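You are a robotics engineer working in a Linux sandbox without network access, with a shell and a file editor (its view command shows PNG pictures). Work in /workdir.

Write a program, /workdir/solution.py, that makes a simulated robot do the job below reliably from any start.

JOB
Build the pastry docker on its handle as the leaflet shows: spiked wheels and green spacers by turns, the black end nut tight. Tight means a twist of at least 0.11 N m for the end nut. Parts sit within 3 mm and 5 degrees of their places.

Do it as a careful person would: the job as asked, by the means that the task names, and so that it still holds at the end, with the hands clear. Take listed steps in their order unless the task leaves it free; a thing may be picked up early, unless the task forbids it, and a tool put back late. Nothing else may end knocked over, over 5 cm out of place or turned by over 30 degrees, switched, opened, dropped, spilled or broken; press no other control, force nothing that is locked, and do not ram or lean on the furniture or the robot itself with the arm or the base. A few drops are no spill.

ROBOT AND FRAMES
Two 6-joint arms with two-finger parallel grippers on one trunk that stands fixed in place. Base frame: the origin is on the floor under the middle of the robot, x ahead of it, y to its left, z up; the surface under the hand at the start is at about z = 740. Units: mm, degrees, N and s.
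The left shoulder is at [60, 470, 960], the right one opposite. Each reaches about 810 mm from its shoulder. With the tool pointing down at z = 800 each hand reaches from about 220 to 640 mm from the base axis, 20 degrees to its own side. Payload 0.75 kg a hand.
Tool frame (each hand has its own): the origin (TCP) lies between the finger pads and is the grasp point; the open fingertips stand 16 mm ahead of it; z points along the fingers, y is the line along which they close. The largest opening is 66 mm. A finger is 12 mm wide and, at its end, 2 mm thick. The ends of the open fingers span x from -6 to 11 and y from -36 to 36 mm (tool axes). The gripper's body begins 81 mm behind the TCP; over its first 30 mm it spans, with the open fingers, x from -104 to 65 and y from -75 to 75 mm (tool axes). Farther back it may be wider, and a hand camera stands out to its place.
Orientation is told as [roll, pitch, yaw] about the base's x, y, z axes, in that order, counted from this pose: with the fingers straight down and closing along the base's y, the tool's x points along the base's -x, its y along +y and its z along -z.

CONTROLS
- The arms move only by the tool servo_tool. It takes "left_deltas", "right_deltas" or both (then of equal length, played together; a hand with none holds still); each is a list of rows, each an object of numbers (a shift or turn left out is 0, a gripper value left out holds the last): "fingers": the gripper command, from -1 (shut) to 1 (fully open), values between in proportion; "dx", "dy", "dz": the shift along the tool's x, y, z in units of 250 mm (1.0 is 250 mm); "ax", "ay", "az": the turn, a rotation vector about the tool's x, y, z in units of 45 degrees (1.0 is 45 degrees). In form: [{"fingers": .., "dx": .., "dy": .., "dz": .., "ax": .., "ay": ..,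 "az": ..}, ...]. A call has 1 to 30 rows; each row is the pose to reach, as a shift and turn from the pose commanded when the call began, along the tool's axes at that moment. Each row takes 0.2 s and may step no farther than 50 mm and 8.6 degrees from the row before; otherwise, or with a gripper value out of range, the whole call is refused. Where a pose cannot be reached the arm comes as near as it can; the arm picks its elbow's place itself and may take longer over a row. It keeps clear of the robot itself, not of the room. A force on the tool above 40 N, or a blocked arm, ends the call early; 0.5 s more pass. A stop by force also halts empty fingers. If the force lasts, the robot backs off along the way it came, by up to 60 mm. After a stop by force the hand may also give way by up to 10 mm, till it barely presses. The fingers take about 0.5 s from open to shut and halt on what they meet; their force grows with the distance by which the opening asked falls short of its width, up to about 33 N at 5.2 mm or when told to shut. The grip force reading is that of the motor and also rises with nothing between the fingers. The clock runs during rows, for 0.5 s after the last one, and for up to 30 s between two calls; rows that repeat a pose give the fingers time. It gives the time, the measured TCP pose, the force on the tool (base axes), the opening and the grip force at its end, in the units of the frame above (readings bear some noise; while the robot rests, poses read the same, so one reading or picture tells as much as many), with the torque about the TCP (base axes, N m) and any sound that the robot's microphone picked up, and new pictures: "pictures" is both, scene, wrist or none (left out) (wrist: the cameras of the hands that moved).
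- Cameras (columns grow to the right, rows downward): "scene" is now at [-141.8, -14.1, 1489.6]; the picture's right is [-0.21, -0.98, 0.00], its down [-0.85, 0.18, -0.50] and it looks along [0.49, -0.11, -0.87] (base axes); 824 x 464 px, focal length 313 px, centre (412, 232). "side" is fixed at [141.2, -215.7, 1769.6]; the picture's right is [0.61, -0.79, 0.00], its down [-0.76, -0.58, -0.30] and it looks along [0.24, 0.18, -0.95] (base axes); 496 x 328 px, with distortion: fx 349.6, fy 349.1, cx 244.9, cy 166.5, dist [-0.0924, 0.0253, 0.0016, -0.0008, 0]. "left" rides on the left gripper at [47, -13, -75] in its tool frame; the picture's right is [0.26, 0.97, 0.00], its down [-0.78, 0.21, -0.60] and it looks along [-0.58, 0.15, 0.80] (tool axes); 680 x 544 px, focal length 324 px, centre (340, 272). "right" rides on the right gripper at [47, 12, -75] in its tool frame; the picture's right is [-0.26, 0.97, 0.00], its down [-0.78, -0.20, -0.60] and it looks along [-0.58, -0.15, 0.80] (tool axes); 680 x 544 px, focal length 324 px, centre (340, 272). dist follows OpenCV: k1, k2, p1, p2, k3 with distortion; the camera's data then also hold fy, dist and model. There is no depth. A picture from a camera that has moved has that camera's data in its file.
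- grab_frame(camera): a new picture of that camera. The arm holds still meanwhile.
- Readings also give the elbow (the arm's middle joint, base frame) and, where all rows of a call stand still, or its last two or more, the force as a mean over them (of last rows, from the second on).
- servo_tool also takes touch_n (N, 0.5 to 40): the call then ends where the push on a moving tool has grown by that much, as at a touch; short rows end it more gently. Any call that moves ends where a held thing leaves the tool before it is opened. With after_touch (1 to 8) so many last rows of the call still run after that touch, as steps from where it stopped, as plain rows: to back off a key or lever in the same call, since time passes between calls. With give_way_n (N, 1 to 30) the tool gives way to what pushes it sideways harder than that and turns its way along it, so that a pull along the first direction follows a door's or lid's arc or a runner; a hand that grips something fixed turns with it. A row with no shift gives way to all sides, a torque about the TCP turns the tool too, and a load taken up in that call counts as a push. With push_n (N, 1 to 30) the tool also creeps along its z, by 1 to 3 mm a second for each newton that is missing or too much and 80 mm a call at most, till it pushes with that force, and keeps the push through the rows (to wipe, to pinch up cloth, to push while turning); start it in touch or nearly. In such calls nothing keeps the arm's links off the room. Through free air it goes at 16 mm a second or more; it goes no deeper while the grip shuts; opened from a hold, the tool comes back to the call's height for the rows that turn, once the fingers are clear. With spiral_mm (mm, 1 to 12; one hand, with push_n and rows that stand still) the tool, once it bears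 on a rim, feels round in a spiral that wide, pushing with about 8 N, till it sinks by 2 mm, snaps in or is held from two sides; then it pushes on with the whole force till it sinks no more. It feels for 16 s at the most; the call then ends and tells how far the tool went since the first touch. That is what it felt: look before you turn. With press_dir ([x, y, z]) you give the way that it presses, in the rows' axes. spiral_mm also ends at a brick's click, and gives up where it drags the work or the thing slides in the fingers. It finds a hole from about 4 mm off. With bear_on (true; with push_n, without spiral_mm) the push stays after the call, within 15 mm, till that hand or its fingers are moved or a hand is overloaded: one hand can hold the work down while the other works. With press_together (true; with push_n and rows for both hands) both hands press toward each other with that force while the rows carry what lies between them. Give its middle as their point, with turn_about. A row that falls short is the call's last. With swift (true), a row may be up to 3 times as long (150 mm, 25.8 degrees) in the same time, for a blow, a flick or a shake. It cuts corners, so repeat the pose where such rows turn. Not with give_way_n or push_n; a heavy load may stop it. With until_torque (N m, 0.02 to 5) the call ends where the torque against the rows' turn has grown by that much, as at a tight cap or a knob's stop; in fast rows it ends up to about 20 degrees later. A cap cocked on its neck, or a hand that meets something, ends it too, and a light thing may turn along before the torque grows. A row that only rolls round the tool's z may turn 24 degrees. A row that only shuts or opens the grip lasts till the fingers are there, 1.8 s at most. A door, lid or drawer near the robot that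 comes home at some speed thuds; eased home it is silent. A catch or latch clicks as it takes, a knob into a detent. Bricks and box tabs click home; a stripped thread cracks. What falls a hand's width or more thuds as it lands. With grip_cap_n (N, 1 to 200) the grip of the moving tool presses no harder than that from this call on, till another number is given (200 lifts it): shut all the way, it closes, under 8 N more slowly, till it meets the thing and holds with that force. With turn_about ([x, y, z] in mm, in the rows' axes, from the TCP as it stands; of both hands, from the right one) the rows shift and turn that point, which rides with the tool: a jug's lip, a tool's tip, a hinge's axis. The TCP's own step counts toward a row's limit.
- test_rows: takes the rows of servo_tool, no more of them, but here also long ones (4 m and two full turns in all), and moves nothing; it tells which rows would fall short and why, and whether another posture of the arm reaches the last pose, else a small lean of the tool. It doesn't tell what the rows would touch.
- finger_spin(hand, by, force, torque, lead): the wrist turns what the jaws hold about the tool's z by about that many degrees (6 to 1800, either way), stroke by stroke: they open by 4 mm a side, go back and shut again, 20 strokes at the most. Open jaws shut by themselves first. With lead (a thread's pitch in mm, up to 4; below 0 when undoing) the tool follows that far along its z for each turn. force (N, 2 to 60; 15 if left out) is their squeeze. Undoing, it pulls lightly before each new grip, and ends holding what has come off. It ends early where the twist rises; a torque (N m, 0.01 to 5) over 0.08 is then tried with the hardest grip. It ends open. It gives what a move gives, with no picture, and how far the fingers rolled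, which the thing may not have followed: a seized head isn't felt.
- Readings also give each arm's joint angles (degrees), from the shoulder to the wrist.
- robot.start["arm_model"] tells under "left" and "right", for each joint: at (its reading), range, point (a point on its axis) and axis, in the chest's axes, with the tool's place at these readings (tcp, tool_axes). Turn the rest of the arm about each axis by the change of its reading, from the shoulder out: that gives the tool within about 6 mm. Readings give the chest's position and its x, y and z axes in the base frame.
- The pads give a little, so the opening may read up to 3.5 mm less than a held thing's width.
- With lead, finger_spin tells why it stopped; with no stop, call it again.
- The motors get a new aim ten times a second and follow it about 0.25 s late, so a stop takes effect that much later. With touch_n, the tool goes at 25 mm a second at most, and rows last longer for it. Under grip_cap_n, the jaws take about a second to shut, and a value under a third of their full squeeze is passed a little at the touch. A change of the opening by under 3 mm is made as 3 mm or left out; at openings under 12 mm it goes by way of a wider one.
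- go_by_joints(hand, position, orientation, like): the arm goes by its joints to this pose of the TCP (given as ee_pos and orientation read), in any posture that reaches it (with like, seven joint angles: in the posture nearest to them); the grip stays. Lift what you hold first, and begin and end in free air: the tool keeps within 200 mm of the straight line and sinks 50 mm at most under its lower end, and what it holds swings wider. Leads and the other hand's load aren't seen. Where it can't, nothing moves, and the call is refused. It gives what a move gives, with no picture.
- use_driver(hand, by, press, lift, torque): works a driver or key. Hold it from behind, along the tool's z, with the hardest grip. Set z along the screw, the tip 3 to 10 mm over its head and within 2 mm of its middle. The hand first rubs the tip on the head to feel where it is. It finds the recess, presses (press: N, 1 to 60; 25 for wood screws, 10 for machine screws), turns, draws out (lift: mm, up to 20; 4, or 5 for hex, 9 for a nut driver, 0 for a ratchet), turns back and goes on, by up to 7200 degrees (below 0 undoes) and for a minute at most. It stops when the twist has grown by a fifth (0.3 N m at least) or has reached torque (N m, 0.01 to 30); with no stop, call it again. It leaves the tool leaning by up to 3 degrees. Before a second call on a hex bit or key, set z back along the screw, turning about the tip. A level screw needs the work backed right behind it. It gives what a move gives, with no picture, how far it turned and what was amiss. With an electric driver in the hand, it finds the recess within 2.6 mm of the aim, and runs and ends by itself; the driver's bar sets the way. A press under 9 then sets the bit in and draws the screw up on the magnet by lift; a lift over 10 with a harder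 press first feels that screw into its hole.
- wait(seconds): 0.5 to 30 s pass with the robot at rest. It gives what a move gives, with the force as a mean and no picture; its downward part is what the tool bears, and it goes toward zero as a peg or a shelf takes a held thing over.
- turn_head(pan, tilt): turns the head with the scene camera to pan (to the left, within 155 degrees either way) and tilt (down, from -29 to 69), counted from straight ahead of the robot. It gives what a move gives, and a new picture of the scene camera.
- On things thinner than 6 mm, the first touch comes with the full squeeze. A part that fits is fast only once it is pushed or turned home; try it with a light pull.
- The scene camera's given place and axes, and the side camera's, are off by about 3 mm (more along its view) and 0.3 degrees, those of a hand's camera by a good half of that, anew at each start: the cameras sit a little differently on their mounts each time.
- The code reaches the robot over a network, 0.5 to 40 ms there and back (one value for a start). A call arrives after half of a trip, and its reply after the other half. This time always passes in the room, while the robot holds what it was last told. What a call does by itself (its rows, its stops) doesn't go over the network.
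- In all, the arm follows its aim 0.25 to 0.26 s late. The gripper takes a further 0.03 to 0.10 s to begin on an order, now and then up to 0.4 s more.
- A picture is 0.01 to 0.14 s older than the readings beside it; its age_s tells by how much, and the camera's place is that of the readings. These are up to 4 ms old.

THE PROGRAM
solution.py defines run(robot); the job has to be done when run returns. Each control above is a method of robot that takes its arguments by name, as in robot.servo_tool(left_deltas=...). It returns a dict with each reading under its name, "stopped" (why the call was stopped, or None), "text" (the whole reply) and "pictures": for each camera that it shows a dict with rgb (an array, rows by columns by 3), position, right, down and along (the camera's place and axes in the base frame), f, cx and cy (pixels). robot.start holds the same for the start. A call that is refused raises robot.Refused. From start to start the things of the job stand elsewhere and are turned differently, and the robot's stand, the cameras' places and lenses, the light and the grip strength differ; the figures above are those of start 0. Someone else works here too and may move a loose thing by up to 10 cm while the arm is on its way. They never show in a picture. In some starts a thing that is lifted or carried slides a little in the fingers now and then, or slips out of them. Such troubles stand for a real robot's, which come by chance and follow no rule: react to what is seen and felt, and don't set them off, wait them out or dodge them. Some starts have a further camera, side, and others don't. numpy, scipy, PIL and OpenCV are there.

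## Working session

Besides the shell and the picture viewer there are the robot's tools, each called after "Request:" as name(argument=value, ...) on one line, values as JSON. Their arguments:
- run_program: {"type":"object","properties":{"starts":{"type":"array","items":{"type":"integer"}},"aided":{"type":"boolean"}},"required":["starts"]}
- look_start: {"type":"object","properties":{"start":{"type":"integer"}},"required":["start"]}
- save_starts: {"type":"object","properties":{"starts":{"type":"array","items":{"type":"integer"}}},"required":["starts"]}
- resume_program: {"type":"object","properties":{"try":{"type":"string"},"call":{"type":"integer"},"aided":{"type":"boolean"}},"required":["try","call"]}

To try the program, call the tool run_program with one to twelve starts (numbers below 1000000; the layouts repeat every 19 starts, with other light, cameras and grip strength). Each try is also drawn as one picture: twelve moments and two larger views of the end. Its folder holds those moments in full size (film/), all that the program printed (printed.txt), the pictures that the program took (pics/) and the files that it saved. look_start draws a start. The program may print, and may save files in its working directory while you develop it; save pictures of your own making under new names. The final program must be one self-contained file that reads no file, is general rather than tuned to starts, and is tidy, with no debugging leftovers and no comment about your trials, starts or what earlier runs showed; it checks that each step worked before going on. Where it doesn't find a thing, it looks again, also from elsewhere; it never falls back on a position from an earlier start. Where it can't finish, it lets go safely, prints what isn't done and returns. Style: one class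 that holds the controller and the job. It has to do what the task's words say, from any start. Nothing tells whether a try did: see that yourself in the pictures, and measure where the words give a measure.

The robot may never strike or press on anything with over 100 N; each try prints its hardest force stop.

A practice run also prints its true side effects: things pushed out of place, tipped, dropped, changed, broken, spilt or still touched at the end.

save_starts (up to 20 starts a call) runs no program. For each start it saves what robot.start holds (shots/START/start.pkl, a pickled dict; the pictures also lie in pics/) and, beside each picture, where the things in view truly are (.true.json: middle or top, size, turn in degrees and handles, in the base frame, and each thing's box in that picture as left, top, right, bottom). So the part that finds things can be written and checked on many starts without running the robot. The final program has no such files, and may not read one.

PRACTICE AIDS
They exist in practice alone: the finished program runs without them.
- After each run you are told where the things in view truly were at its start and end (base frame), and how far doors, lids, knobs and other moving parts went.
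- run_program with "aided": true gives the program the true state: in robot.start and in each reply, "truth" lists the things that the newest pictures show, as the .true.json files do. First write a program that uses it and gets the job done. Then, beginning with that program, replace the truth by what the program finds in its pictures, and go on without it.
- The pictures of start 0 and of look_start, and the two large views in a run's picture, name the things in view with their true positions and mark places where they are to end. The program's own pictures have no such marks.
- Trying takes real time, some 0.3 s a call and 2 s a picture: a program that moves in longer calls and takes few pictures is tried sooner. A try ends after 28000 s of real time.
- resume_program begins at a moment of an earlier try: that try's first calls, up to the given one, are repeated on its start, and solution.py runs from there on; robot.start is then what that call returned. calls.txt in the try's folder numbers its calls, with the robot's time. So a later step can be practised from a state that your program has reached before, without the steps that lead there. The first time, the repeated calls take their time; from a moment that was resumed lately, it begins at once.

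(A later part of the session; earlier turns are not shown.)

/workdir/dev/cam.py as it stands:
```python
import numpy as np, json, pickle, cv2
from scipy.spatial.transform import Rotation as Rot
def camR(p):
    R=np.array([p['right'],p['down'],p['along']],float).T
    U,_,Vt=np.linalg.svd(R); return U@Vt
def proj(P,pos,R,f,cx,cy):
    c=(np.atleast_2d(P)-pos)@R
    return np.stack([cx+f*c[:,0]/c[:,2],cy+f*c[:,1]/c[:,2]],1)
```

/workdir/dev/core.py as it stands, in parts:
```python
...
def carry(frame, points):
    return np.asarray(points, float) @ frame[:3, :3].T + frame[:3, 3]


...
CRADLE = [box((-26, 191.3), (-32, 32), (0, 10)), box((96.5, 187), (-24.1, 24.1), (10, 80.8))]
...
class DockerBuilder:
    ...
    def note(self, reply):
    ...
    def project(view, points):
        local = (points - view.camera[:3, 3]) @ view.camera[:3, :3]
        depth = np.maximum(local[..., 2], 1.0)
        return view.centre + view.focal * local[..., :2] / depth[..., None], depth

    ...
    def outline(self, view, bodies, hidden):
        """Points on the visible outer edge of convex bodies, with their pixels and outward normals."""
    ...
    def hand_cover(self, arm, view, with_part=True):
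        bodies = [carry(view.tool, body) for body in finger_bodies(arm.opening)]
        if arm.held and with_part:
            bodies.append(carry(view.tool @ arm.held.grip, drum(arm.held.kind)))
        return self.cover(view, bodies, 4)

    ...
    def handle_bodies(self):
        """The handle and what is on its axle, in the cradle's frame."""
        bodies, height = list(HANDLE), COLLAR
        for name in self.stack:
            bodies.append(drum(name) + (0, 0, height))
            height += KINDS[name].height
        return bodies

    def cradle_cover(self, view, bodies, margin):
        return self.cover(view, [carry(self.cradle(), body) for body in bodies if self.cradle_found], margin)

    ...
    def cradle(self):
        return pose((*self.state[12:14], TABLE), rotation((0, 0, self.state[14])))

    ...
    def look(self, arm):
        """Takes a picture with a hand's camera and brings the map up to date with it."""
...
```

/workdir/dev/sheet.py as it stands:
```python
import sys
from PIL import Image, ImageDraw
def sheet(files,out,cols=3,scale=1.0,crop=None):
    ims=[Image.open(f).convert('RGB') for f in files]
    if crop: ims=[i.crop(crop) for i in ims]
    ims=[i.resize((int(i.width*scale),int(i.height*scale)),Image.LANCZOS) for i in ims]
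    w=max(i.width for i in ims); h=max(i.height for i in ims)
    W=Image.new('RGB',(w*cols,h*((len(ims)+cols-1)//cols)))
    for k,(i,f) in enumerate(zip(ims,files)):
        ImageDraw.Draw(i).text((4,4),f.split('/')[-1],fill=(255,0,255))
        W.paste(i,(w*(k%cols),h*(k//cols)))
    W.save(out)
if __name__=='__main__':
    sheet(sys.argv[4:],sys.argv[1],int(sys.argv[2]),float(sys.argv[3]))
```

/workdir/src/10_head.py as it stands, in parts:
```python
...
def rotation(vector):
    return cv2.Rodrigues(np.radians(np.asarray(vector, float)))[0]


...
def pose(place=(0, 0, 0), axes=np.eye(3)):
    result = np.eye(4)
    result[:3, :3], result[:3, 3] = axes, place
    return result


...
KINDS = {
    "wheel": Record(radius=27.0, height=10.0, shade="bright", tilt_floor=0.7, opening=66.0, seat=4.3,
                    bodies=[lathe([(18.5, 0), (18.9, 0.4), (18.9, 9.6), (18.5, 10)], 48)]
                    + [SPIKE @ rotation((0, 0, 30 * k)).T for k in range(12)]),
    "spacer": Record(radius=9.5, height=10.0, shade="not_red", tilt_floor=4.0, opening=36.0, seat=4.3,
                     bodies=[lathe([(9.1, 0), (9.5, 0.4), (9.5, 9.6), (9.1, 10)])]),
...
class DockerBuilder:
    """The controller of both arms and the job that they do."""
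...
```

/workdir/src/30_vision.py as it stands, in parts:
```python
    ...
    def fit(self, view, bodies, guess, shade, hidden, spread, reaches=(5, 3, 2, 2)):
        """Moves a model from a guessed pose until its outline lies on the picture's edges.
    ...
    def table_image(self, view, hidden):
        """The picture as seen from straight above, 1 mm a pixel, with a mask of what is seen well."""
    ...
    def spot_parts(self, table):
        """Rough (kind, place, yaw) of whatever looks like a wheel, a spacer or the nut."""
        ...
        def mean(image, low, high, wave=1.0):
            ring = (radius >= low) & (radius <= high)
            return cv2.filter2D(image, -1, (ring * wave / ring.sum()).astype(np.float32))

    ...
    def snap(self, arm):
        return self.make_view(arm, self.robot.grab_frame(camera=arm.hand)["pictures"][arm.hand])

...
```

```bash
cd /workdir && head -80 runs/006_start0/printed.txt | cut -c1-250; ls runs/006_start0/pics | grep png | tr '\n' ' '
```

```text
[0 t=0] SURVEY
[1 t=1]   move right 1 to [ 312.4 -167.9 1078.9] miss [ 0.1  0.1  0.   0.  -0.   0.1] F [-1.3 -0.4 -1. ]  
[2 t=3]   move right 9 to [ 270. -340.  980.] miss [-0.9  0.4  1.5  0.5  0.1 -0. ] F [5.1 4.5 2.1]  
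[3 t=5]   move left 4 to [290. 190. 990.] miss [-0.9  0.6  0.1 -0.1  0.2 -0.1] F [ 6.5 -7.  -0.2]  
[4 t=5] look left at [294.  189.1 990. ] moved [ 4.9 -1.5 -0.1 -0.8 -2.3 -0.1] cradle False [-396.6  145.8   -4. ]  w[7 3] w[8 4] map ww 1.0s
[5 t=8]   move left 6 to [400. 130. 950.] miss [ 0.4  0.3 -2.7  0.5  0.3 -0.1] F [-6.4  8.  -0.4]  
[6 t=8] look left at [400.4 130.6 945.2] moved [ 0.   0.4 -2.   0.3  0.1 -0.3] cradle False [-396.6  145.8   -4. ]  w[6 3] w[7 3] w[7 1] map www 1.0s
[7 t=11]   move left 5 to [310.  60. 960.] miss [ 1.4  0.4 -2.5  0.2  0.1  0.2] F [-6.2  9.7 -3. ]  
[8 t=11] look left at [311.7  59.3 956.8] moved [ 0.3 -1.1 -0.6 -0.3 -0.  -0.1] cradle False [-396.6  145.8   -4. ]  w[8 1] w[7 1] w[7 0] w[8 0] map wwww 1.0s
[8 t=11] survey -> None
[8 t=11] SURVEY
[9 t=12]   move left 1 to [311.7  59.3 956.8] miss [-0.5 -0.3 -0.  -0.   0.   0. ] F [-3.8  5.1 -0.6]  
[10 t=16]   move left 12 to [270. 340. 980.] miss [-1.6  0.4  2.6 -0.7 -0.6 -0.2] F [ 5.7 -4.5  1.6]  
[11 t=17]   move right 4 to [ 290. -340.  990.] miss [ 1.   1.2 -2.3  0.2  0.5 -0.1] F [-6.3 -2.2 -2.3]  
[12 t=17] look right at [ 295.7 -331.9  986.8] moved [ 4.7  6.9 -0.9  3.4 -2.6  0.7] cradle False   w[-7 -7] s[ 4 -8] n[-3 13] map nswwwww 1.0s
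[13 t=20]   move right 6 to [ 420. -290.  960.] miss [-0.7  0.1 -2.2 -0.1  0.5  0. ] F [-6.  -3.5 -1.1]  
[14 t=20] look right at [ 418.9 -288.   956.2] moved [-0.5  1.9 -1.6  2.2  0.3 -5.2] cradle True [7.2 1.8 0.1]  w[8 1] s[7 1] s[7 1] n[8 1] map nssswwwww 1.0s
[15 t=23]   move right 8 to [ 300. -150.  980.] miss [-0.2 -0.3 -3.  -0.5 -0.4  0.2] F [-6.3 -7.9 -1.8]  
[16 t=23] look right at [ 300.1 -146.8  976.4] moved [ 0.3  3.5 -0.6  0.1 -0.4  0.3] cradle True [9.3 2.8 0.2]  w[9 2] n[10  2] map nssswwwww 0.5s
[16 t=23] survey -> None
[16 t=23] PICK wheel [ 311.9 -151.2] right yaw -43 pitch 0 cost 5
[17 t=25]   fingers right 66.0 -> 66.0 0.0 F [-6.3 -7.2 -2.3] 
[18 t=27]   move right 7 to [ 315.  -154.1  817. ] miss [-0.9  0.3 -0.1 -0.2  0.1  0.2] F [0.9 0.9 3.2]  
[19 t=27] look right at [ 314.4 -152.3  817.3] moved [ 0.3  1.5  0.4  0.1 -0.   0.3] cradle True [9.6 2.8 0.3]  w[9 2] s[9 3] map nssswwwww 0.5s
[20 t=28]   fingers right 66.0 -> 66.0 0.0 F [1.1 1.4 3.8] 
[21 t=29]   move right 2 to [ 315.  -153.9  781. ] miss [-0.7  0.2  0.5  0.2  0.4 -0.4] F [-0.4  0.6  2.9]  
[22 t=29] look right at [ 314.4 -153.6  781.3] moved [ 0.1  0.2 -0.2 -0.1 -0.   0. ] cradle False [9.9 3.  0.3]  w[9 2] map nssswwwww 0.5s
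[23 t=30]   move right 1 to [ 315.3 -153.8  773. ] miss [ 0.  -0.6 -0.6 -0.3  0.1 -0.1] F [1.2 1.1 2.7]  
[24 t=32]   move right 3 to [ 315.3 -153.8  757. ] miss [ 0.9  0.   0.4  0.  -0.2  0.2] F [-0.2 -1.9  6.8]  
[25 t=33]   fingers right 0 -> 51.2 33.1 F [-0.3 -1.4  7.7] 
[26 t=35]   move right 4 to [ 315.3 -153.8  792. ] miss [-0.5  1.8 -0.1  0.1  0.1 -0.2] F [-0.2 -1.1 -5.6]  
[27 t=35] look right at [ 314.7 -152.   791.9] moved [0. 0. 0. 0. 0. 0.] cradle False [9.9 3.  0.3]  map nssswwww 0.5s
[27 t=35]   held False [ 4.3  0.  17.2] change [0. 0. 0. 0. 0. 0.] opening 51.2
[27 t=35] picked
[27 t=35] THREAD
[28 t=39]   move right 17 to [ 410.6 -141.4  914.2] miss [-0.9 -2.6 -4.8 -0.4  0.5  0.2] F [-6.9 -6.2  0. ]  
[29 t=39] look right at [ 411.1 -146.4  909.7] moved [ 1.5 -2.4  0.3 -0.   0.5 -0.2] cradle True [10.   3.   0.4]  s[11  4] s[10  4] s[10  3] map nsssswwww 0.5s
[29 t=39]   held True [ 4.8 -0.3 16.7] change [ 0.5 -0.3 -0.4 -1.3 -0.8 -1.2] opening 51.2
[30 t=41]   move right 2 to [ 411.1 -140.9  895.7] miss [1.5 0.1 0.3 0.1 0.1 0.2] F [0.3 0.8 3. ]  
[31 t=41] look right at [ 412.6 -140.5  896. ] moved [ 0.1  0.3 -0.1  0.  -0.  -0. ] cradle False [10.1  3.2  0.4]  s[11  4] s[10  3] s[11  4] map nsssswwww 0.5s
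[32 t=42]   move right 1 to [ 411.2 -140.8  892.7] miss [-0.7  0.1 -0.6 -0.   0.1  0.1] F [1.8 0.8 3.1]  
[33 t=43]   move right 1 to [ 411.2 -140.8  892.7] miss [-0.9 -0.1 -1.4 -0.1  0.2  0.1] F [-1.9 -1.5  2.7]  
[34 t=44]   move right 1 to [ 411.2 -140.8  892.7] miss [ 1.1  1.  -0.3 -0.  -0.4 -0.5] F [ 0.1 -1.2 -4. ]  
[35 t=44]   move right 1 to [ 411.2 -140.8  892.7] miss [ 0.3 -0.1 -1.3  0.2  0.1  0.1] F [ 7.5  7.5 -1.5]  
[36 t=46]   move right 7 to [ 411.2 -140.8  866.7] miss [ 0.3  0.5  0.8 -0.1 -0.1 -0. ] F [0.7 1.9 4. ]  
[37 t=48]   move right 7 to [ 411.2 -140.8  797.7] miss [-0.1 -0.7  0.8 -0.  -0.  -0.2] F [1.1 1.  6.9]  
[38 t=49]   fingers right 66.0 -> 66.0 0.0 F [-0.6  0.   6.6] 
[39 t=51]   move right 6 to [ 411.3 -140.9  915. ] miss [-0.2 -0.4 -2.9 -0.   0.1  0.3] F [ 0.8 -0.2 -5.5]  
[40 t=51] look right at [ 411.  -141.3  912.2] moved [-0.   0.   0.  -0.1 -0.  -0.1] cradle True [9.9 2.  0.4]  s[10  4] s[10  3] s[10  3] map nsssswwww 0.5s
[40 t=51] thread -> None
[40 t=51] PICK spacer [ 391.  -326.8] right yaw 0 pitch 0 cost 0
[41 t=52]   fingers right 66.0 -> 66.0 0.0 F [-0.8  1.2 -5.1] 
[42 t=56]   move right 12 to [ 395.3 -326.8  817. ] miss [-0.8 -0.7  1.   0.2 -0.   0.1] F [0.9 0.7 4.8]  
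[43 t=56] look right at [ 393.9 -326.6  815.8] moved [-0.6  0.8 -2.2 -0.   0.2  0. ] cradle False [10.   2.1  0.4]  s[10  3] map nsssswwww 0.5s
[44 t=57]   fingers right 36.0 -> 35.9 0.1 F [-0.2  0.4  2.1] 
[45 t=58]   move right 2 to [ 395.3 -326.6  781. ] miss [-0.5 -0.6 -0.7 -0.1  0.4 -0.3] F [2.4 0.4 3.9]  
[46 t=58] look right at [ 394.8 -326.9  780.6] moved [ 0.1  0.4  0.3 -0.  -0.2  0.3] cradle False [10.   2.1  0.4]  s[10  4] s[10  3] map nsssswwww 0.5s
[47 t=59]   move right 1 to [ 395.4 -326.7  773. ] miss [ 0.   0.3  0.1  0.  -0.1 -0. ] F [1.6 1.  2.9]  
[48 t=60]   move right 3 to [ 395.4 -326.7  757. ] miss [-0.3  0.5 -0.1  0.2 -0.1  0.5] F [2.2 0.5 3. ]  
[49 t=61]   fingers right 0 -> 17.7 33.1 F [-2.5 -2.3  3.9] 
[50 t=63]   move right 4 to [ 395.4 -326.7  792. ] miss [ 1.   1.1  1.4  0.2 -0.2  0.1] F [-0.4 -0.8 -5.6]  
[51 t=63] look right at [ 396.4 -325.7  793.4] moved [0. 0. 0. 0. 0. 0.] cradle False [10.   2.1  0.4]  map nssswwww 0.5s
[51 t=63]   held True [ 3.7 -0.2 16.7] change [-0.1 -0.2  0.5  0.6  0.2 -0.7] opening 17.7
[51 t=63] picked
[51 t=63] THREAD
[52 t=67]   move right 13 to [ 410.3 -142.3  913.7] miss [-0.8 -4.  -4.5 -1.1  0.2 -0.5] F [-5.2 -5.4 -0.1]  
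[53 t=67] look right at [ 406.5 -145.7  912.6] moved [-3.   0.7  3.4 -0.3 -1.5 -0.3] cradle True [11.1  2.8  0.2]  w[12  5] s[12  2] s[12  2] map nssswwww 0.5s
[53 t=67]   held True [ 3.6 -0.2 16.8] change [-0.1  0.   0.1 -0.2 -0.2  0.9] opening 17.7
[54 t=69]   move right 3 to [ 411.3 -141.6  895.8] miss [ 1.9  1.1  0.7 -0.  -0.2 -0. ] F [-5.8 -5.7  0.3]  
[55 t=69] look right at [ 413.7 -140.7  896.4] moved [ 0.6 -0.2 -0.1 -0.  -0.2  0.1] cradle True [11.4  2.9  0.3]  w[12  5] s[13  2] s[13  2] map nssswwww 0.5s
[56 t=70]   move right 1 to [ 411.6 -141.5  892.8] miss [ 1.6  0.8  1.5  0.3 -0.3 -0. ] F [1.3 1.7 3.4]  
[57 t=71]   move right 1 to [ 411.6 -141.5  892.8] miss [-1.5 -1.9 -1.9 -0.5  0.5 -0.1] F [-3.  -4.1  0.9]  
[58 t=71]   move right 1 to [ 411.6 -141.5  892.8] miss [-0.4  0.9 -1.2  0.1 -0.1  0.1] F [ 3.   1.7 -2.9]  
[59 t=72]   move right 1 to [ 411.6 -141.5  892.8] miss [ 0.4  1.5  0.6  0.3 -0.3  0.1] F [ 1.6  2.2 -3.2]  
[60 t=73]   move right 1 to [ 411.6 -141.5  892.8] miss [ 1.1 -1.   1.1  0.1  0.  -0.2] F [-6.1 -4.5  0. ]  
[61 t=74]   move right 1 to [ 411.6 -141.5  892.8] miss [ 0.4 -1.1 -0.9 -0.3 -0.   0.1] F [1.9 0.7 3.9]  
[62 t=76]   move right 7 to [ 411.6 -141.5  866.8] miss [ 3.4  3.2 14.5  1.1 -1.6  0. ] F [ 2.1  1.5 18. ]  
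Traceback (most recent call last):
  File "solution.py", line 1016, in run
    b.build()
000_left.png 000_right.png 000_scene.png 000_side.png 004_left.png 007_left.png 009_left.png 014_right.png 016_right.png 019_right.png 022_right.png 026_right.png 032_right.png 034_right.png 037_right.png 047_right.png 051_right.png 055_right.png 060_right.png 063_right.png 065_right.png 
```

```bash
cd /workdir && head -20 runs/006_start0/calls.txt | cut -c1-200; python3 dev/sheet.py /tmp/s.png 3 0.8 runs/006_start0/pics/0{04_left,07_left,09_left,14_right,16_right,19_right}.png; python3 dev/sheet.py /tmp/s2.png 3 0.9 runs/006_start0/pics/0{26,32,34,47,60,65}_right.png
```

```text
1 0.8 s servo_tool
2 3.4 s servo_tool
3 4.9 s servo_tool
4 4.9 s grab_frame
5 7.8 s servo_tool
6 7.9 s grab_frame
7 10.6 s servo_tool
8 10.6 s grab_frame
9 12.4 s servo_tool
10 15.5 s servo_tool
11 17.1 s servo_tool
12 17.1 s grab_frame
13 20.0 s servo_tool
14 20.0 s grab_frame
15 23.4 s servo_tool
16 23.4 s grab_frame
17 24.7 s servo_tool
18 26.9 s servo_tool
19 26.9 s grab_frame
20 28.1 s servo_tool
```

View /tmp/s.png

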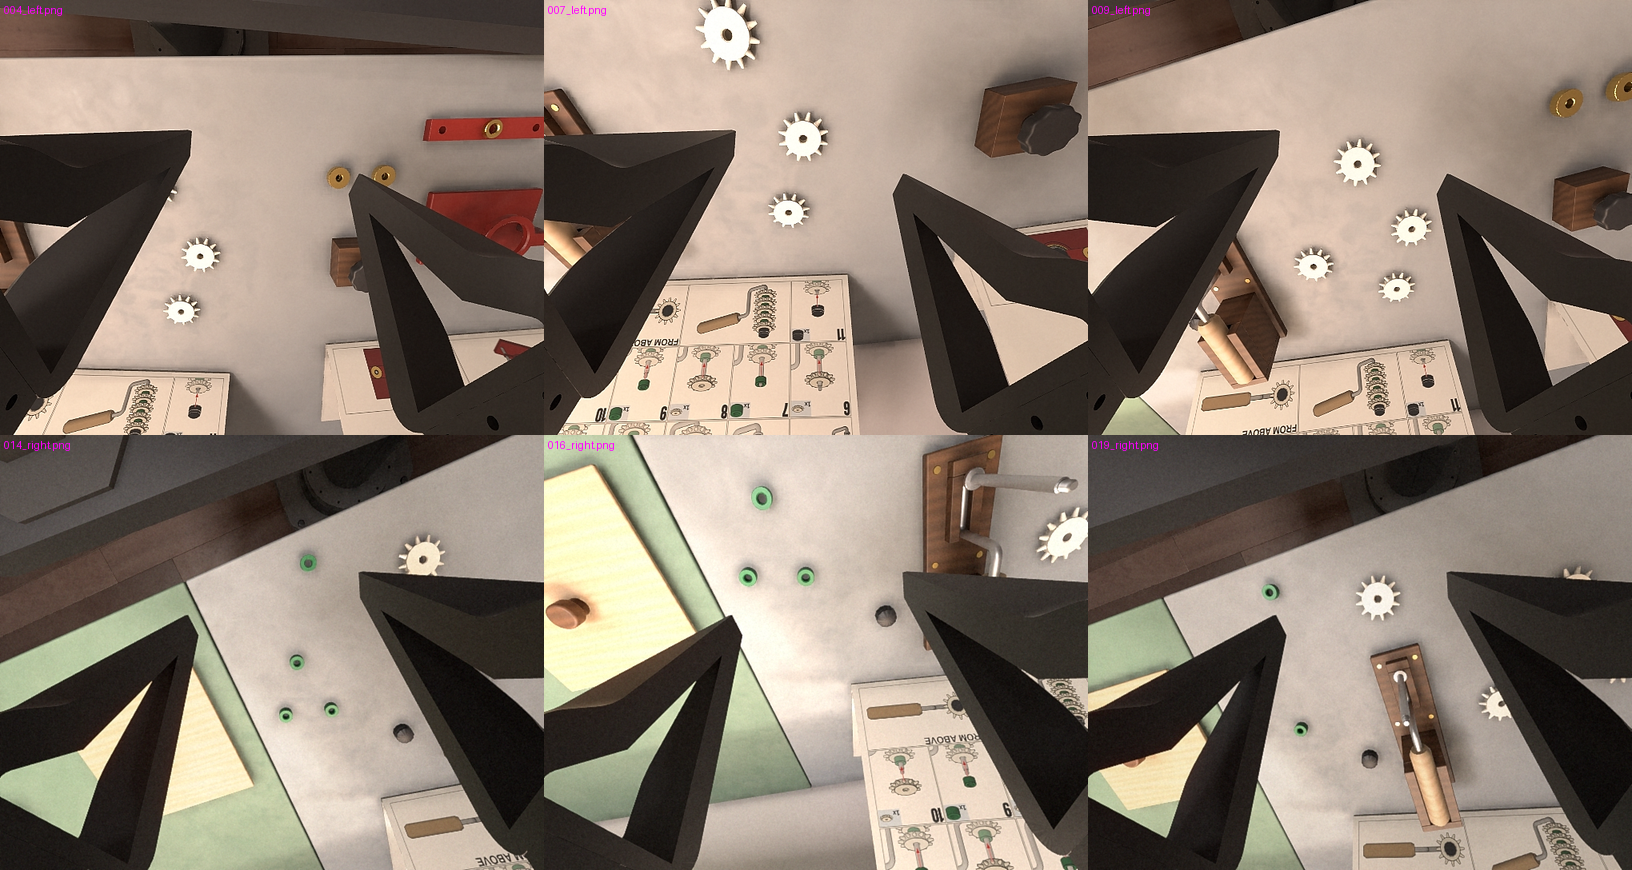

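View /tmp/s2.png

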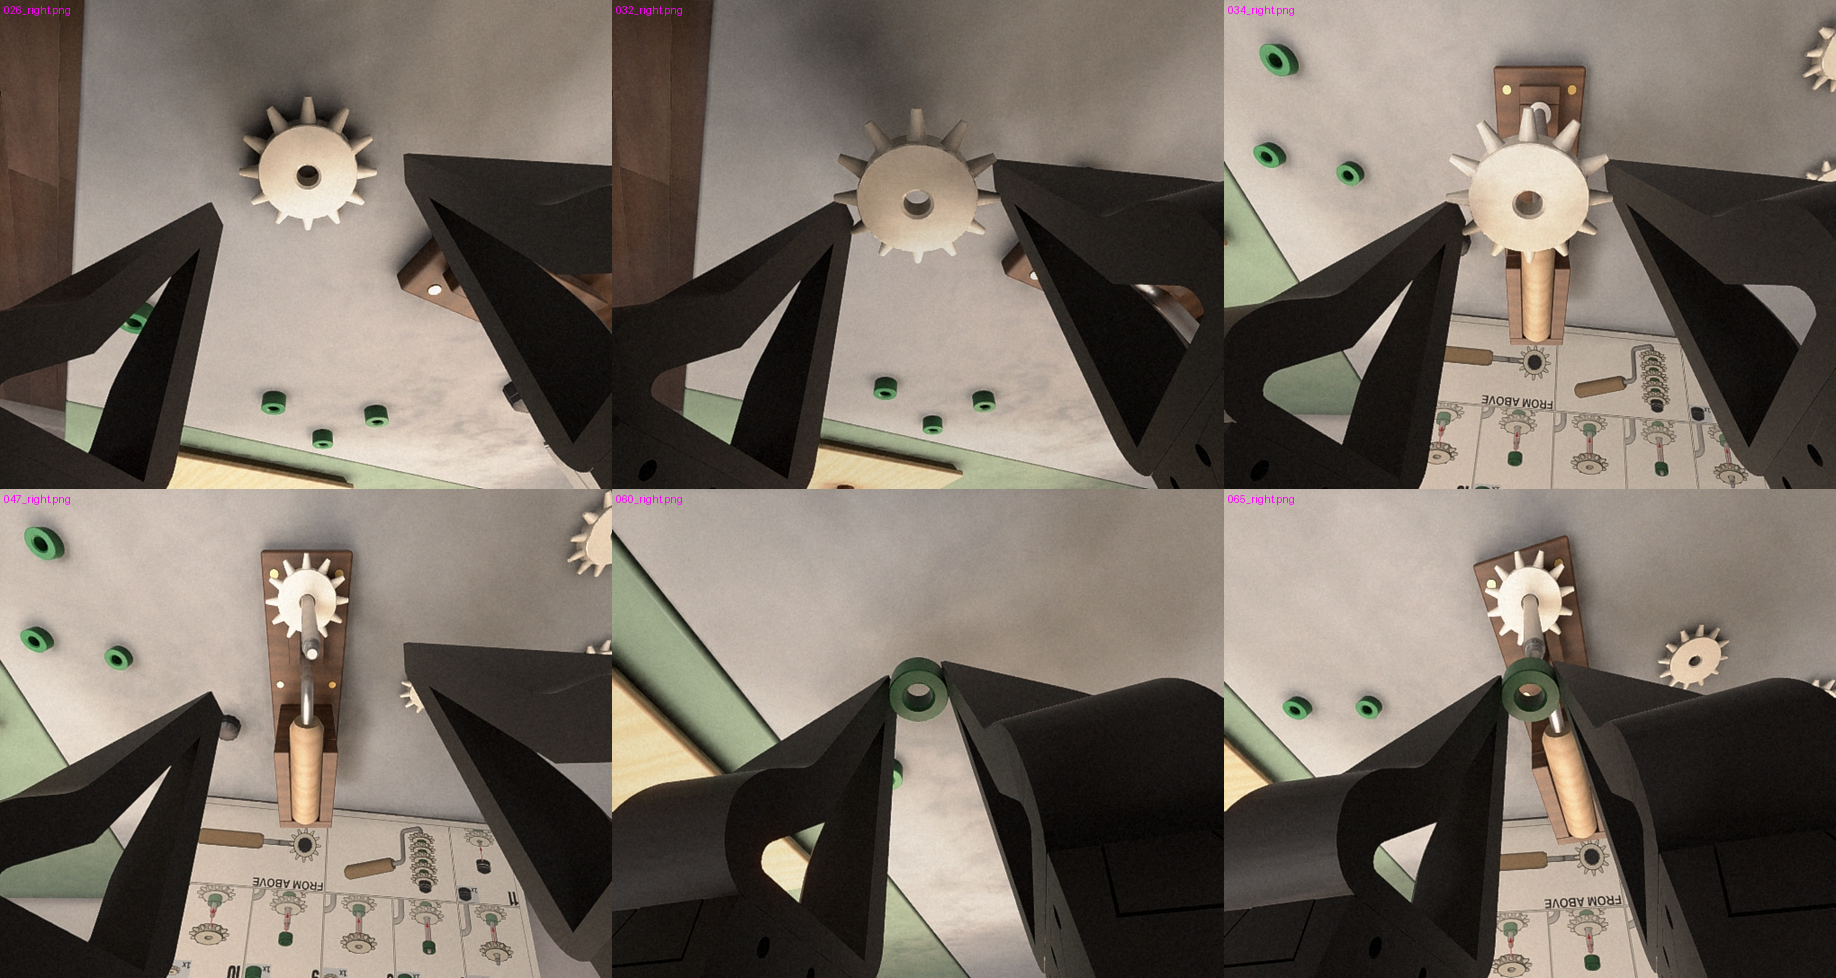

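```bash
cd /workdir && cat > dev/replay.py <<'EOF'
import sys,glob,pickle,copy,time; sys.path.insert(0,'/workdir/dev'); sys.path.insert(0,'/workdir')
from core import *
from PIL import Image
np.set_printoptions(suppress=True,linewidth=220,precision=2)
NAME={'spiked wheel':'wheel','green spacer':'spacer','end nut':'nut'}
class Fake:
    def __init__(s,start,picture=None,hand=None): s.start=start; s.picture=picture; s.hand=hand
    def grab_frame(s,camera): return {'pictures':{camera:s.picture}}
def load(run):
    d=pickle.load(open(f'/workdir/runs/{run}/log.pkl','rb'))
    files=[f for f in sorted(glob.glob(f'/workdir/runs/{run}/pics/*.png'),key=lambda f:int(f.split('/')[-1].split('_')[0])) if not f.split('/')[-1].startswith('000')]
    files=[f for f in files if 'scene' not in f and 'side' not in f]
    assert len(files)>=len(d['looks']),(len(files),len(d['looks']))
    for l,f in zip(d['looks'],files[len(files)-len(d['looks']):]): l['file']=f
    d['at']={l['n']:l for l in d['looks']}
    return d
def restore(d,l,cls=None):
    if isinstance(l,int): l=d['at'][l]
    b=(cls or DockerBuilder).__new__(cls or DockerBuilder); b.__dict__.update(copy.deepcopy(l['state']))
    b.robot=Fake(d['start'],dict(l['picture'],rgb=np.array(Image.open(l['file']).convert('RGB'))))
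    return b,b.arms[l['hand']]
def draw(view,sets,crop=None,scale=3):
    img=cv2.resize(view.rgb.astype(np.uint8),None,fx=scale,fy=scale,interpolation=cv2.INTER_CUBIC)
    for px,col in sets:
        for p in np.atleast_2d(px): cv2.circle(img,tuple(int(v) for v in np.round(p*scale-0.5)),1,col,-1)
    if crop: img=img[crop[1]*scale:crop[3]*scale,crop[0]*scale:crop[2]*scale]
    return img
def save(imgs,name='/tmp/o.png',cols=None):
    cols=cols or len(imgs); h=max(i.shape[0] for i in imgs); w=max(i.shape[1] for i in imgs)
    out=np.zeros((h*((len(imgs)+cols-1)//cols),w*cols,3),np.uint8)
    for k,i in enumerate(imgs): out[k//cols*h:k//cols*h+i.shape[0],k%cols*w:k%cols*w+i.shape[1]]=i
    Image.fromarray(out).save(name)
EOF
cat > dev/t15.py <<'EOF'
from replay import *
d=load('006_start0')
for n,name,kw,r in d['log']:
    if 'truth' in r and r['truth']:
        print(n,[(t['name'][:8],t['centre'],t['yaw']) for t in r['truth'] if t['name']=='docker handle' or (t['centre'][2]>760 and t['name'] in NAME)])
print([t for t in d['looks'][-1]['truth'] if t['name']=='docker handle'])
imgs=[]
for n in (29,40,53,55):
    b,arm=restore(d,n); v=b.look(arm); hid=b.hand_cover(arm,v)|b.cradle_cover(v,b.handle_bodies(),3)
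    o=b.outline(v,[carry(b.cradle(),x) for x in CRADLE],hid)[1]
    imgs.append(draw(v,[(o,(255,0,0)),(b.project(v,carry(b.cradle(),[(0,0,133),(0,0,122),(0,0,41)]))[0],(0,0,255))],(250,30,430,400),2))
save(imgs)
EOF
cd dev && python3 t15.py
```

```text
1 [('docker h', [480.0, -140.0, 812.0], -86.0)]
2 [('docker h', [480.0, -140.0, 812.0], -86.0)]
3 [('docker h', [480.0, -140.0, 812.0], -86.0)]
4 [('docker h', [480.0, -140.0, 812.0], -86.0)]
5 [('docker h', [480.0, -140.0, 812.0], -86.0)]
6 [('docker h', [480.0, -140.0, 812.0], -86.0)]
7 [('docker h', [480.0, -140.0, 812.0], -86.0)]
8 [('docker h', [480.0, -140.0, 812.0], -86.0)]
9 [('docker h', [480.0, -140.0, 812.0], -86.0)]
10 []
11 []
12 []
13 [('docker h', [480.0, -140.0, 812.0], -86.0)]
14 [('docker h', [480.0, -140.0, 812.0], -86.0)]
15 [('docker h', [480.0, -140.0, 812.0], -86.0)]
16 [('docker h', [480.0, -140.0, 812.0], -86.0)]
17 [('docker h', [480.0, -140.0, 812.0], -86.0)]
18 [('docker h', [480.0, -140.0, 812.0], -86.0)]
19 [('docker h', [480.0, -140.0, 812.0], -86.0)]
20 [('docker h', [480.0, -140.0, 812.0], -86.0)]
21 [('docker h', [480.0, -140.0, 812.0], -86.0)]
22 [('docker h', [480.0, -140.0, 812.0], -86.0)]
23 [('docker h', [480.0, -140.0, 812.0], -86.0)]
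24 [('docker h', [480.0, -140.0, 812.0], -86.0)]
25 [('docker h', [480.0, -140.0, 812.0], -86.0)]
26 [('spiked w', [302.0, -152.0, 780.0], -118.0), ('docker h', [480.0, -140.0, 812.0], -86.0)]
27 [('spiked w', [302.0, -152.0, 780.0], -118.0), ('docker h', [480.0, -140.0, 812.0], -86.0)]
28 [('spiked w', [396.0, -151.0, 898.0], -55.0), ('docker h', [480.0, -140.0, 812.0], -86.0)]
29 [('spiked w', [396.0, -151.0, 898.0], -55.0), ('docker h', [480.0, -140.0, 812.0], -86.0)]
30 [('spiked w', [398.0, -145.0, 884.0], -55.0), ('docker h', [480.0, -140.0, 812.0], -86.0)]
31 [('spiked w', [398.0, -145.0, 884.0], -55.0), ('docker h', [480.0, -140.0, 812.0], -86.0)]
32 [('spiked w', [396.0, -145.0, 880.0], -55.0), ('docker h', [480.0, -140.0, 812.0], -86.0)]
33 [('spiked w', [395.0, -145.0, 879.0], -55.0), ('docker h', [480.0, -140.0, 812.0], -86.0)]
34 [('spiked w', [398.0, -144.0, 881.0], -56.0), ('docker h', [480.0, -140.0, 812.0], -86.0)]
35 [('spiked w', [397.0, -145.0, 880.0], -55.0), ('docker h', [480.0, -140.0, 812.0], -86.0)]
36 [('spiked w', [397.0, -145.0, 856.0], -55.0), ('docker h', [481.0, -139.0, 812.0], -86.0)]
37 [('spiked w', [396.0, -145.0, 787.0], -55.0), ('docker h', [480.0, -139.0, 812.0], -86.0)]
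38 [('spiked w', [396.0, -145.0, 779.0], -55.0), ('docker h', [480.0, -139.0, 812.0], -86.0)]
39 [('spiked w', [396.0, -145.0, 779.0], -55.0), ('docker h', [480.0, -139.0, 812.0], -86.0)]
40 [('spiked w', [396.0, -145.0, 779.0], -55.0), ('docker h', [480.0, -139.0, 812.0], -86.0)]
41 [('spiked w', [396.0, -145.0, 779.0], -55.0), ('docker h', [480.0, -139.0, 812.0], -86.0)]
42 [('spiked w', [396.0, -145.0, 779.0], -55.0), ('docker h', [480.0, -139.0, 812.0], -86.0)]
43 [('spiked w', [396.0, -145.0, 779.0], -55.0), ('docker h', [480.0, -139.0, 812.0], -86.0)]
44 [('spiked w', [396.0, -145.0, 779.0], -55.0), ('docker h', [480.0, -139.0, 812.0], -86.0)]
45 [('spiked w', [396.0, -145.0, 779.0], -55.0), ('docker h', [480.0, -139.0, 812.0], -86.0)]
46 [('spiked w', [396.0, -145.0, 779.0], -55.0), ('docker h', [480.0, -139.0, 812.0], -86.0)]
47 [('spiked w', [396.0, -145.0, 779.0], -55.0), ('docker h', [480.0, -139.0, 812.0], -86.0)]
48 [('spiked w', [396.0, -145.0, 779.0], -55.0), ('docker h', [480.0, -139.0, 812.0], -86.0)]
49 [('spiked w', [396.0, -145.0, 779.0], -55.0), ('docker h', [480.0, -139.0, 812.0], -86.0)]
50 [('spiked w', [396.0, -145.0, 779.0], -55.0), ('green sp', [382.0, -329.0, 783.0], -134.0), ('docker h', [480.0, -139.0, 812.0], -86.0)]
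51 [('spiked w', [396.0, -145.0, 779.0], -55.0), ('green sp', [382.0, -329.0, 783.0], -134.0), ('docker h', [480.0, -139.0, 812.0], -86.0)]
52 [('spiked w', [396.0, -145.0, 779.0], -55.0), ('green sp', [397.0, -151.0, 900.0], -130.0), ('docker h', [480.0, -139.0, 812.0], -86.0)]
53 [('spiked w', [396.0, -145.0, 779.0], -55.0), ('green sp', [397.0, -151.0, 900.0], -130.0), ('docker h', [480.0, -139.0, 812.0], -86.0)]
54 [('spiked w', [396.0, -145.0, 779.0], -55.0), ('green sp', [403.0, -146.0, 884.0], -130.0), ('docker h', [480.0, -139.0, 812.0], -86.0)]
55 [('spiked w', [396.0, -145.0, 779.0], -55.0), ('green sp', [403.0, -146.0, 884.0], -130.0), ('docker h', [480.0, -139.0, 812.0], -86.0)]
56 [('spiked w', [396.0, -145.0, 779.0], -55.0), ('green sp', [403.0, -146.0, 881.0], -130.0), ('docker h', [480.0, -139.0, 812.0], -86.0)]
57 [('spiked w', [396.0, -145.0, 779.0], -55.0), ('green sp', [400.0, -149.0, 878.0], -130.0), ('docker h', [480.0, -139.0, 812.0], -86.0)]
58 [('spiked w', [396.0, -145.0, 779.0], -55.0), ('green sp', [401.0, -146.0, 879.0], -130.0), ('docker h', [480.0, -139.0, 812.0], -86.0)]
59 [('spiked w', [396.0, -145.0, 779.0], -55.0), ('green sp', [402.0, -145.0, 881.0], -130.0), ('docker h', [480.0, -139.0, 812.0], -86.0)]
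60 [('spiked w', [396.0, -145.0, 779.0], -55.0), ('green sp', [402.0, -148.0, 881.0], -130.0), ('docker h', [480.0, -139.0, 812.0], -86.0)]
61 [('spiked w', [396.0, -145.0, 779.0], -55.0), ('green sp', [402.0, -148.0, 879.0], -129.0), ('docker h', [480.0, -139.0, 812.0], -86.0)]
62 [('spiked w', [396.0, -145.0, 779.0], -55.0), ('green sp', [404.0, -143.0, 872.0], -101.0), ('docker h', [479.0, -139.0, 812.0], -86.0)]
[{'name': 'docker handle', 'centre': [480.0, -139.0, 812.0], 'size': [24.0, 184.0, 122.0], 'yaw': -86.0, 'tilt': 1, 'foot_top_z': [751.0, 873.0]}]
```

View /tmp/o.png

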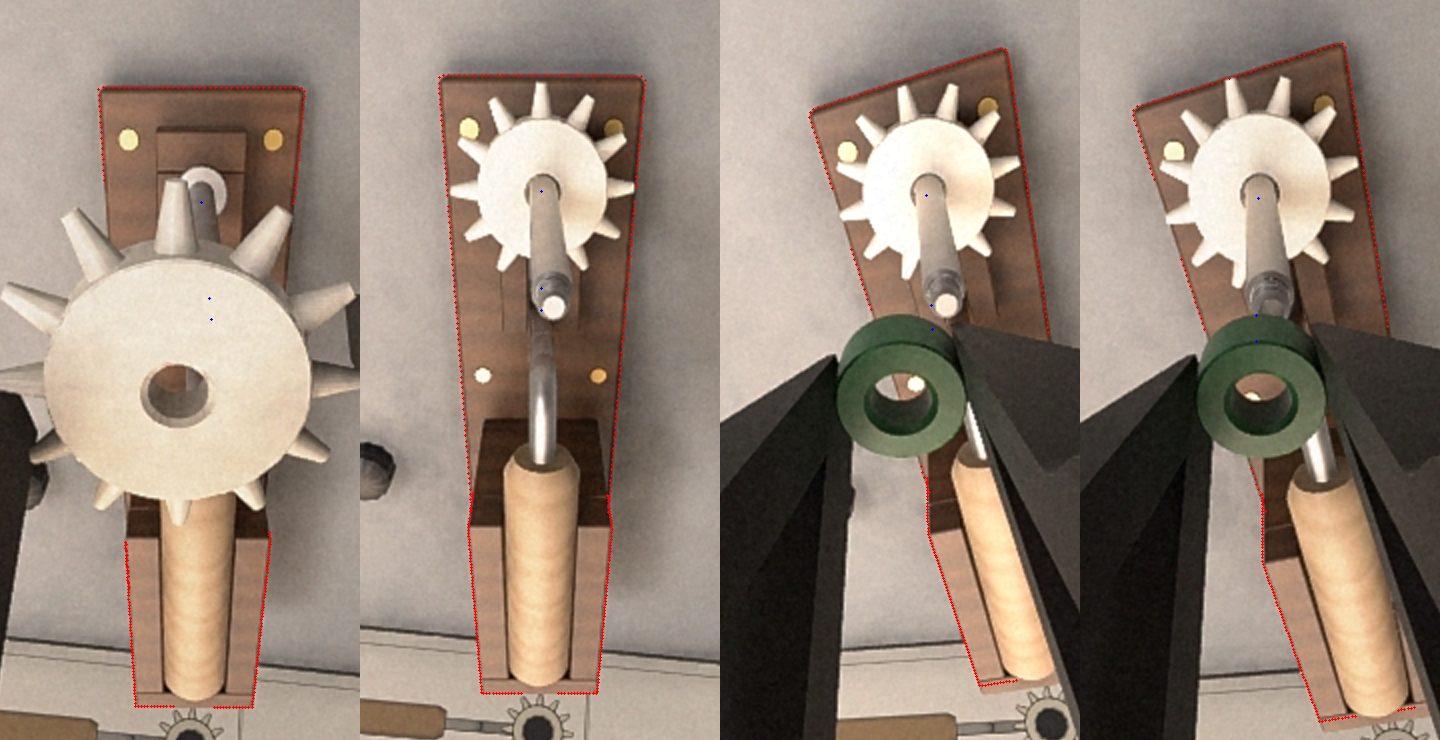

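```bash
cd /workdir/dev && cat > t16.py <<'EOF'
from replay import *
d=load('006_start0'); imgs=[]
for n in (12,16,22,43):
    b,arm=restore(d,n); v=b.snap(arm); hid=b.hand_cover(arm,v); t=b.table_image(v,hid); sets=[]
    for name,place,yaw in b.spot_parts(t):
        kind=KINDS[name]; distance=np.linalg.norm(place-v.camera[:3,3])
        f=b.fit(v,kind.bodies,pose(place,rotation((0,0,yaw))),kind.shade,hid,(0.05*distance,)*3+(3,3,5),(2+int(900/distance),3,2,2))
        print(n,name,place,round(distance),f and (round(f.support,2),f.count,f.pose[:3,3]-place))
        if f and name!='wheel':
            px=b.outline(v,[carry(f.pose,x) for x in kind.bodies],hid)[1]; c=px.mean(0).astype(int)
            imgs.append(draw(v,[(px,(255,0,0))],(max(c[0]-30,0),max(c[1]-30,0),c[0]+30,c[1]+30),5))
save(imgs,cols=6)
EOF
python3 t16.py
```

```text
12 wheel [ 282. -185.  740.] 364 (np.float64(0.9), 132, array([-0.16,  3.55, -8.87]))
12 spacer [ 254. -311.  740.] 335 (np.float64(1.0), 45, array([-0.13, -0.28,  5.38]))
12 spacer [ 443. -381.  740.] 378 (np.float64(0.71), 35, array([ 20.58,  -7.34, -42.33]))
12 spacer [ 447. -319.  740.] 376 (np.float64(0.69), 35, array([ 23.96,   0.65, -47.55]))
12 spacer [ 372. -350.  740.] 349 (np.float64(0.7), 37, array([  8.73,  -2.52, -35.15]))
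12 nut [ 497. -232.  740.] 413 (np.float64(1.0), 53, array([10.48,  4.44, -9.77]))
12 nut [ 201. -282.  740.] 345 (np.float64(0.4), 62, array([ -4.3 ,   1.68, -13.68]))
12 nut [ 189. -197.  740.] 369 (np.float64(0.47), 79, array([ 3.06, -9.21, 22.2 ]))
12 nut [ 180. -129.  740.] 400 (np.float64(0.6), 47, array([ 12.1 , -35.34,  60.59]))
12 nut [ 206. -314.  740.] 342 (np.float64(0.42), 60, array([-4.01,  0.78, -8.07]))
12 nut [ 166. -264.  740.] 357 (np.float64(0.42), 66, array([ -6.72,   6.61, -21.46]))
12 nut [ 164. -230.  740.] 365 (np.float64(0.47), 73, array([ 0.29,  0.79, -5.83]))
16 wheel [ 310. -155.  740.] 324 (np.float64(1.0), 200, array([-0.6 ,  0.15,  3.53]))
16 wheel [ 242. -440.  740.] 443 (np.float64(0.14), 167, array([ 0.07, -0.41, -1.08]))
16 wheel [ 235. -423.  740.] 432 (np.float64(0.14), 159, array([-2.24, -6.81, -6.93]))
16 wheel [ 393. -145.  740.] 342 (np.float64(0.3), 176, array([ 1.57,  0.87, -5.07]))
16 spacer [ 466. -304.  740.] 408 (np.float64(0.62), 34, array([ 20.47, -17.99, -35.36]))
16 spacer [ 272. -281.  740.] 353 (np.float64(0.64), 39, array([ -1.4 , -19.64, -44.35]))
16 spacer [ 254. -438.  740.] 441 (np.float64(0.38), 47, array([-2.39, -1.73, -0.87]))
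16 nut [209. -90. 740.] 334 (np.float64(0.49), 69, array([ -3.27,   0.96, -11.96]))
16 nut [ 529. -215.  740.] 415 (np.float64(1.0), 49, array([ 3.2 , -1.66,  3.78]))
16 nut [ 213. -135.  740.] 329 (np.float64(0.45), 64, array([ -4.1 ,  -0.47, -11.22]))
16 nut [201.  29. 740.] 372 (np.float64(0.53), 47, array([ -7.08,  11.78, -23.51]))
16 nut [ 243. -539.  740.] 516 (np.float64(0.53), 32, array([ -7.33, -66.86, -58.4 ]))
22 wheel [ 312. -152.  740.] 124 (np.float64(0.77), 496, array([0.02, 0.99, 0.27]))
22 nut [ 378. -157.  740.] 153 (np.float64(0.2), 87, array([1.69, 0.69, 1.18]))
43 spacer [ 460. -364.  740.] 195 (np.float64(0.66), 68, array([ 6.74, -2.37, -7.89]))
43 spacer [ 471. -302.  740.] 197 (np.float64(0.63), 70, array([ 7.79,  1.01, -8.12]))
43 spacer [ 393. -328.  740.] 159 (np.float64(1.0), 99, array([-1.38,  0.63,  2.7 ]))
43 spacer [ 411. -446.  740.] 210 (np.float64(0.23), 69, array([-1.38,  3.25,  3.21]))
```

View /tmp/o.png

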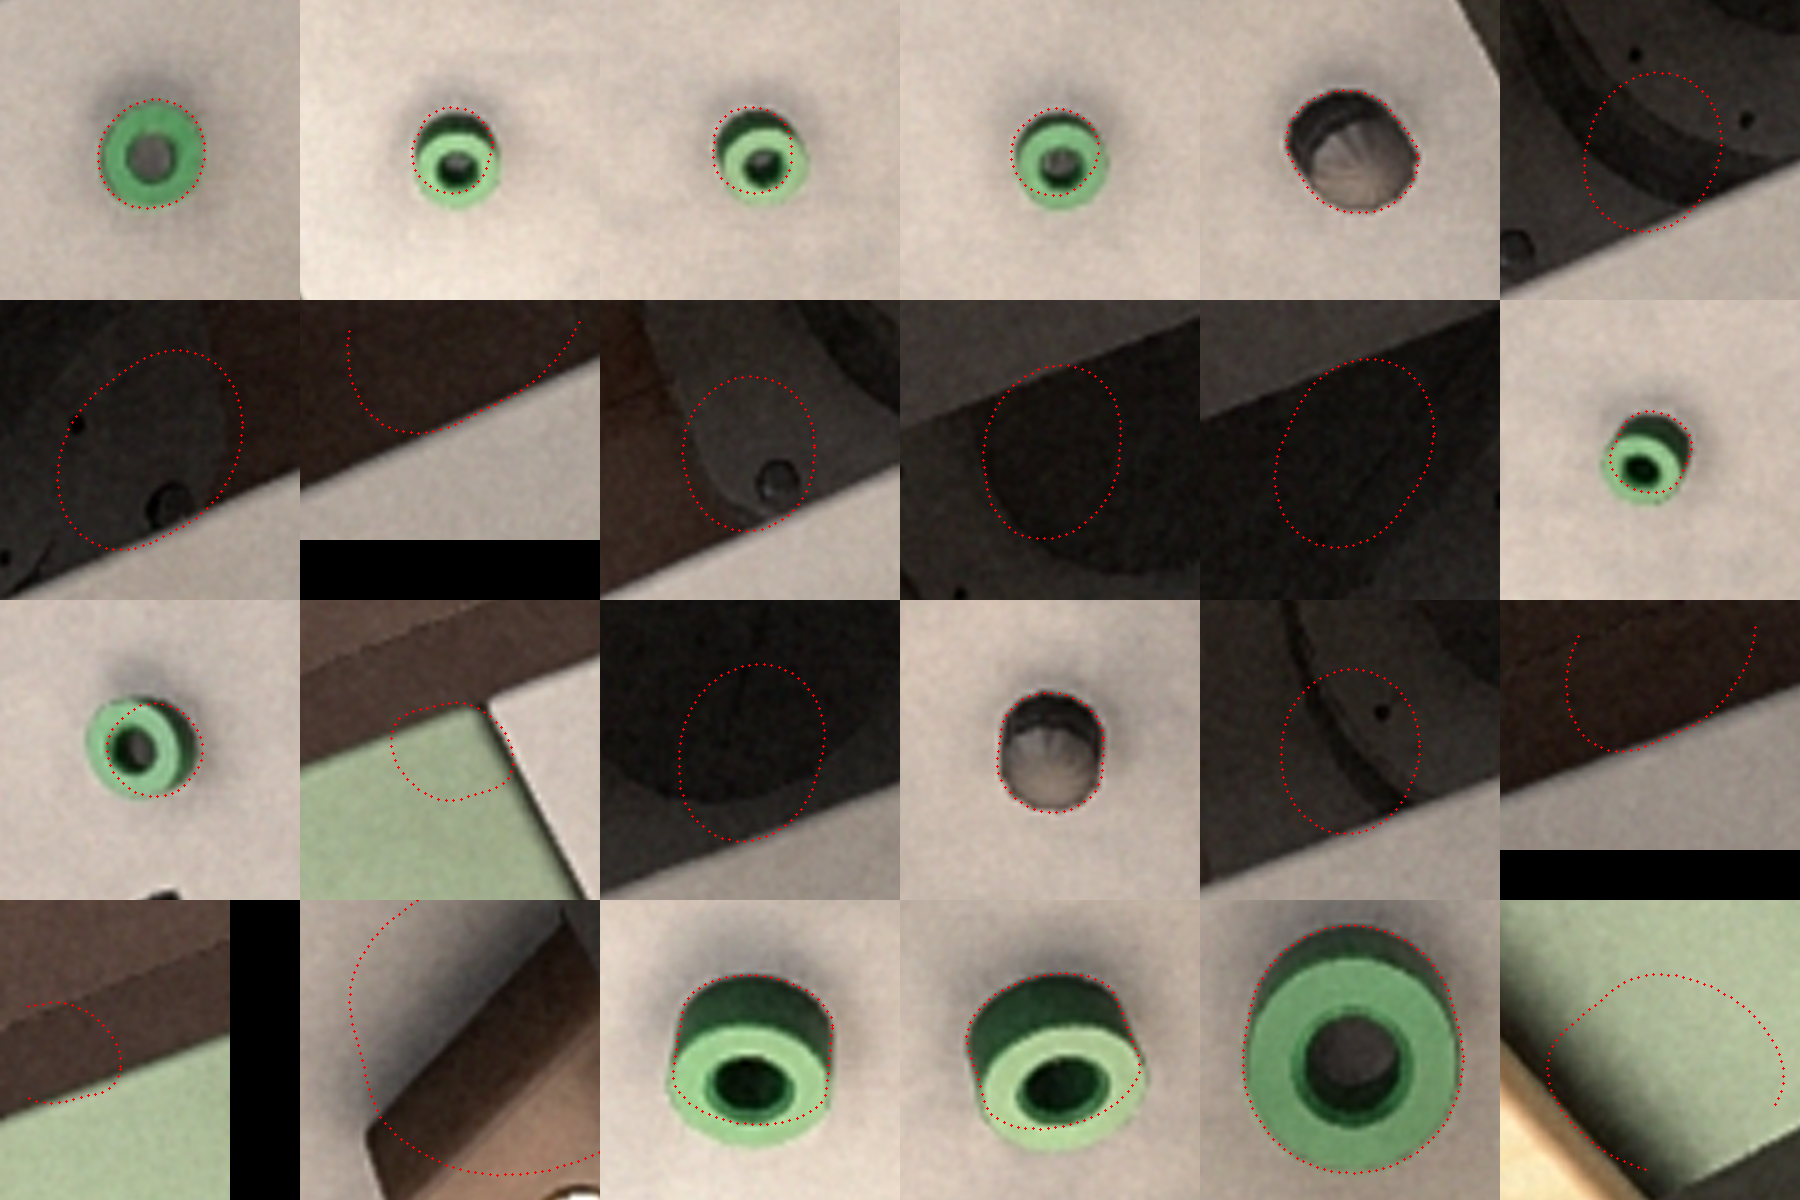

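```bash
cd /workdir/dev && cat > t17.py <<'EOF'
from replay import *
import edge
d=load('006_start0'); imgs=[]
def rect(b,v,c,half=9,res=0.06):
    x,y=np.meshgrid(np.arange(-half,half,res),np.arange(-half,half,res),indexing='ij')
    px=b.project(v,c+np.stack([x,y,0*x],-1))[0]-0.5
    return cv2.remap(v.rgb,px.astype(np.float32),None,cv2.INTER_CUBIC).clip(0,255).astype(np.uint8)
for n in (14,16,40,53):
    b,arm=restore(d,n); v=b.look(arm); imgs.append(rect(b,v,carry(b.cradle(),(0,0,133))))
for run in ('003_start0','004_start1','004_start2'):
    L,V=edge.load(run); k=0
    for w in V:
        if w['cam']!='right': continue
        b=DockerBuilder(Fake(L[0],w['pic'])); b.note(w['rd']); arm=b.arms['right']
        if not 880<w['rd']['right_ee_pos'][2]<1000: continue
        v=b.look(arm)
        if v.shows_cradle:
            c=carry(b.cradle(),(0,0,133)); p=b.project(v,c)[0]
            if 20<p[0]<660 and 20<p[1]<500 and k<5: imgs.append(rect(b,v,c)); k+=1
save(imgs,cols=6)
EOF
python3 t17.py
```

```text
Traceback (most recent call last):
  File "/workdir/dev/t17.py", line 11, in <module>
    L,V=edge.load(run); k=0
        ~~~~~~~~~^^^^^
  File "/workdir/dev/edge.py", line 5, in load
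    L=pickle.load(open(f'runs/{run}/log.pkl','rb')); out=[]; last=None
                  ~~~~^^^^^^^^^^^^^^^^^^^^^^^^^^^^
FileNotFoundError: [Errno 2] No such file or directory: 'runs/003_start0/log.pkl'
```

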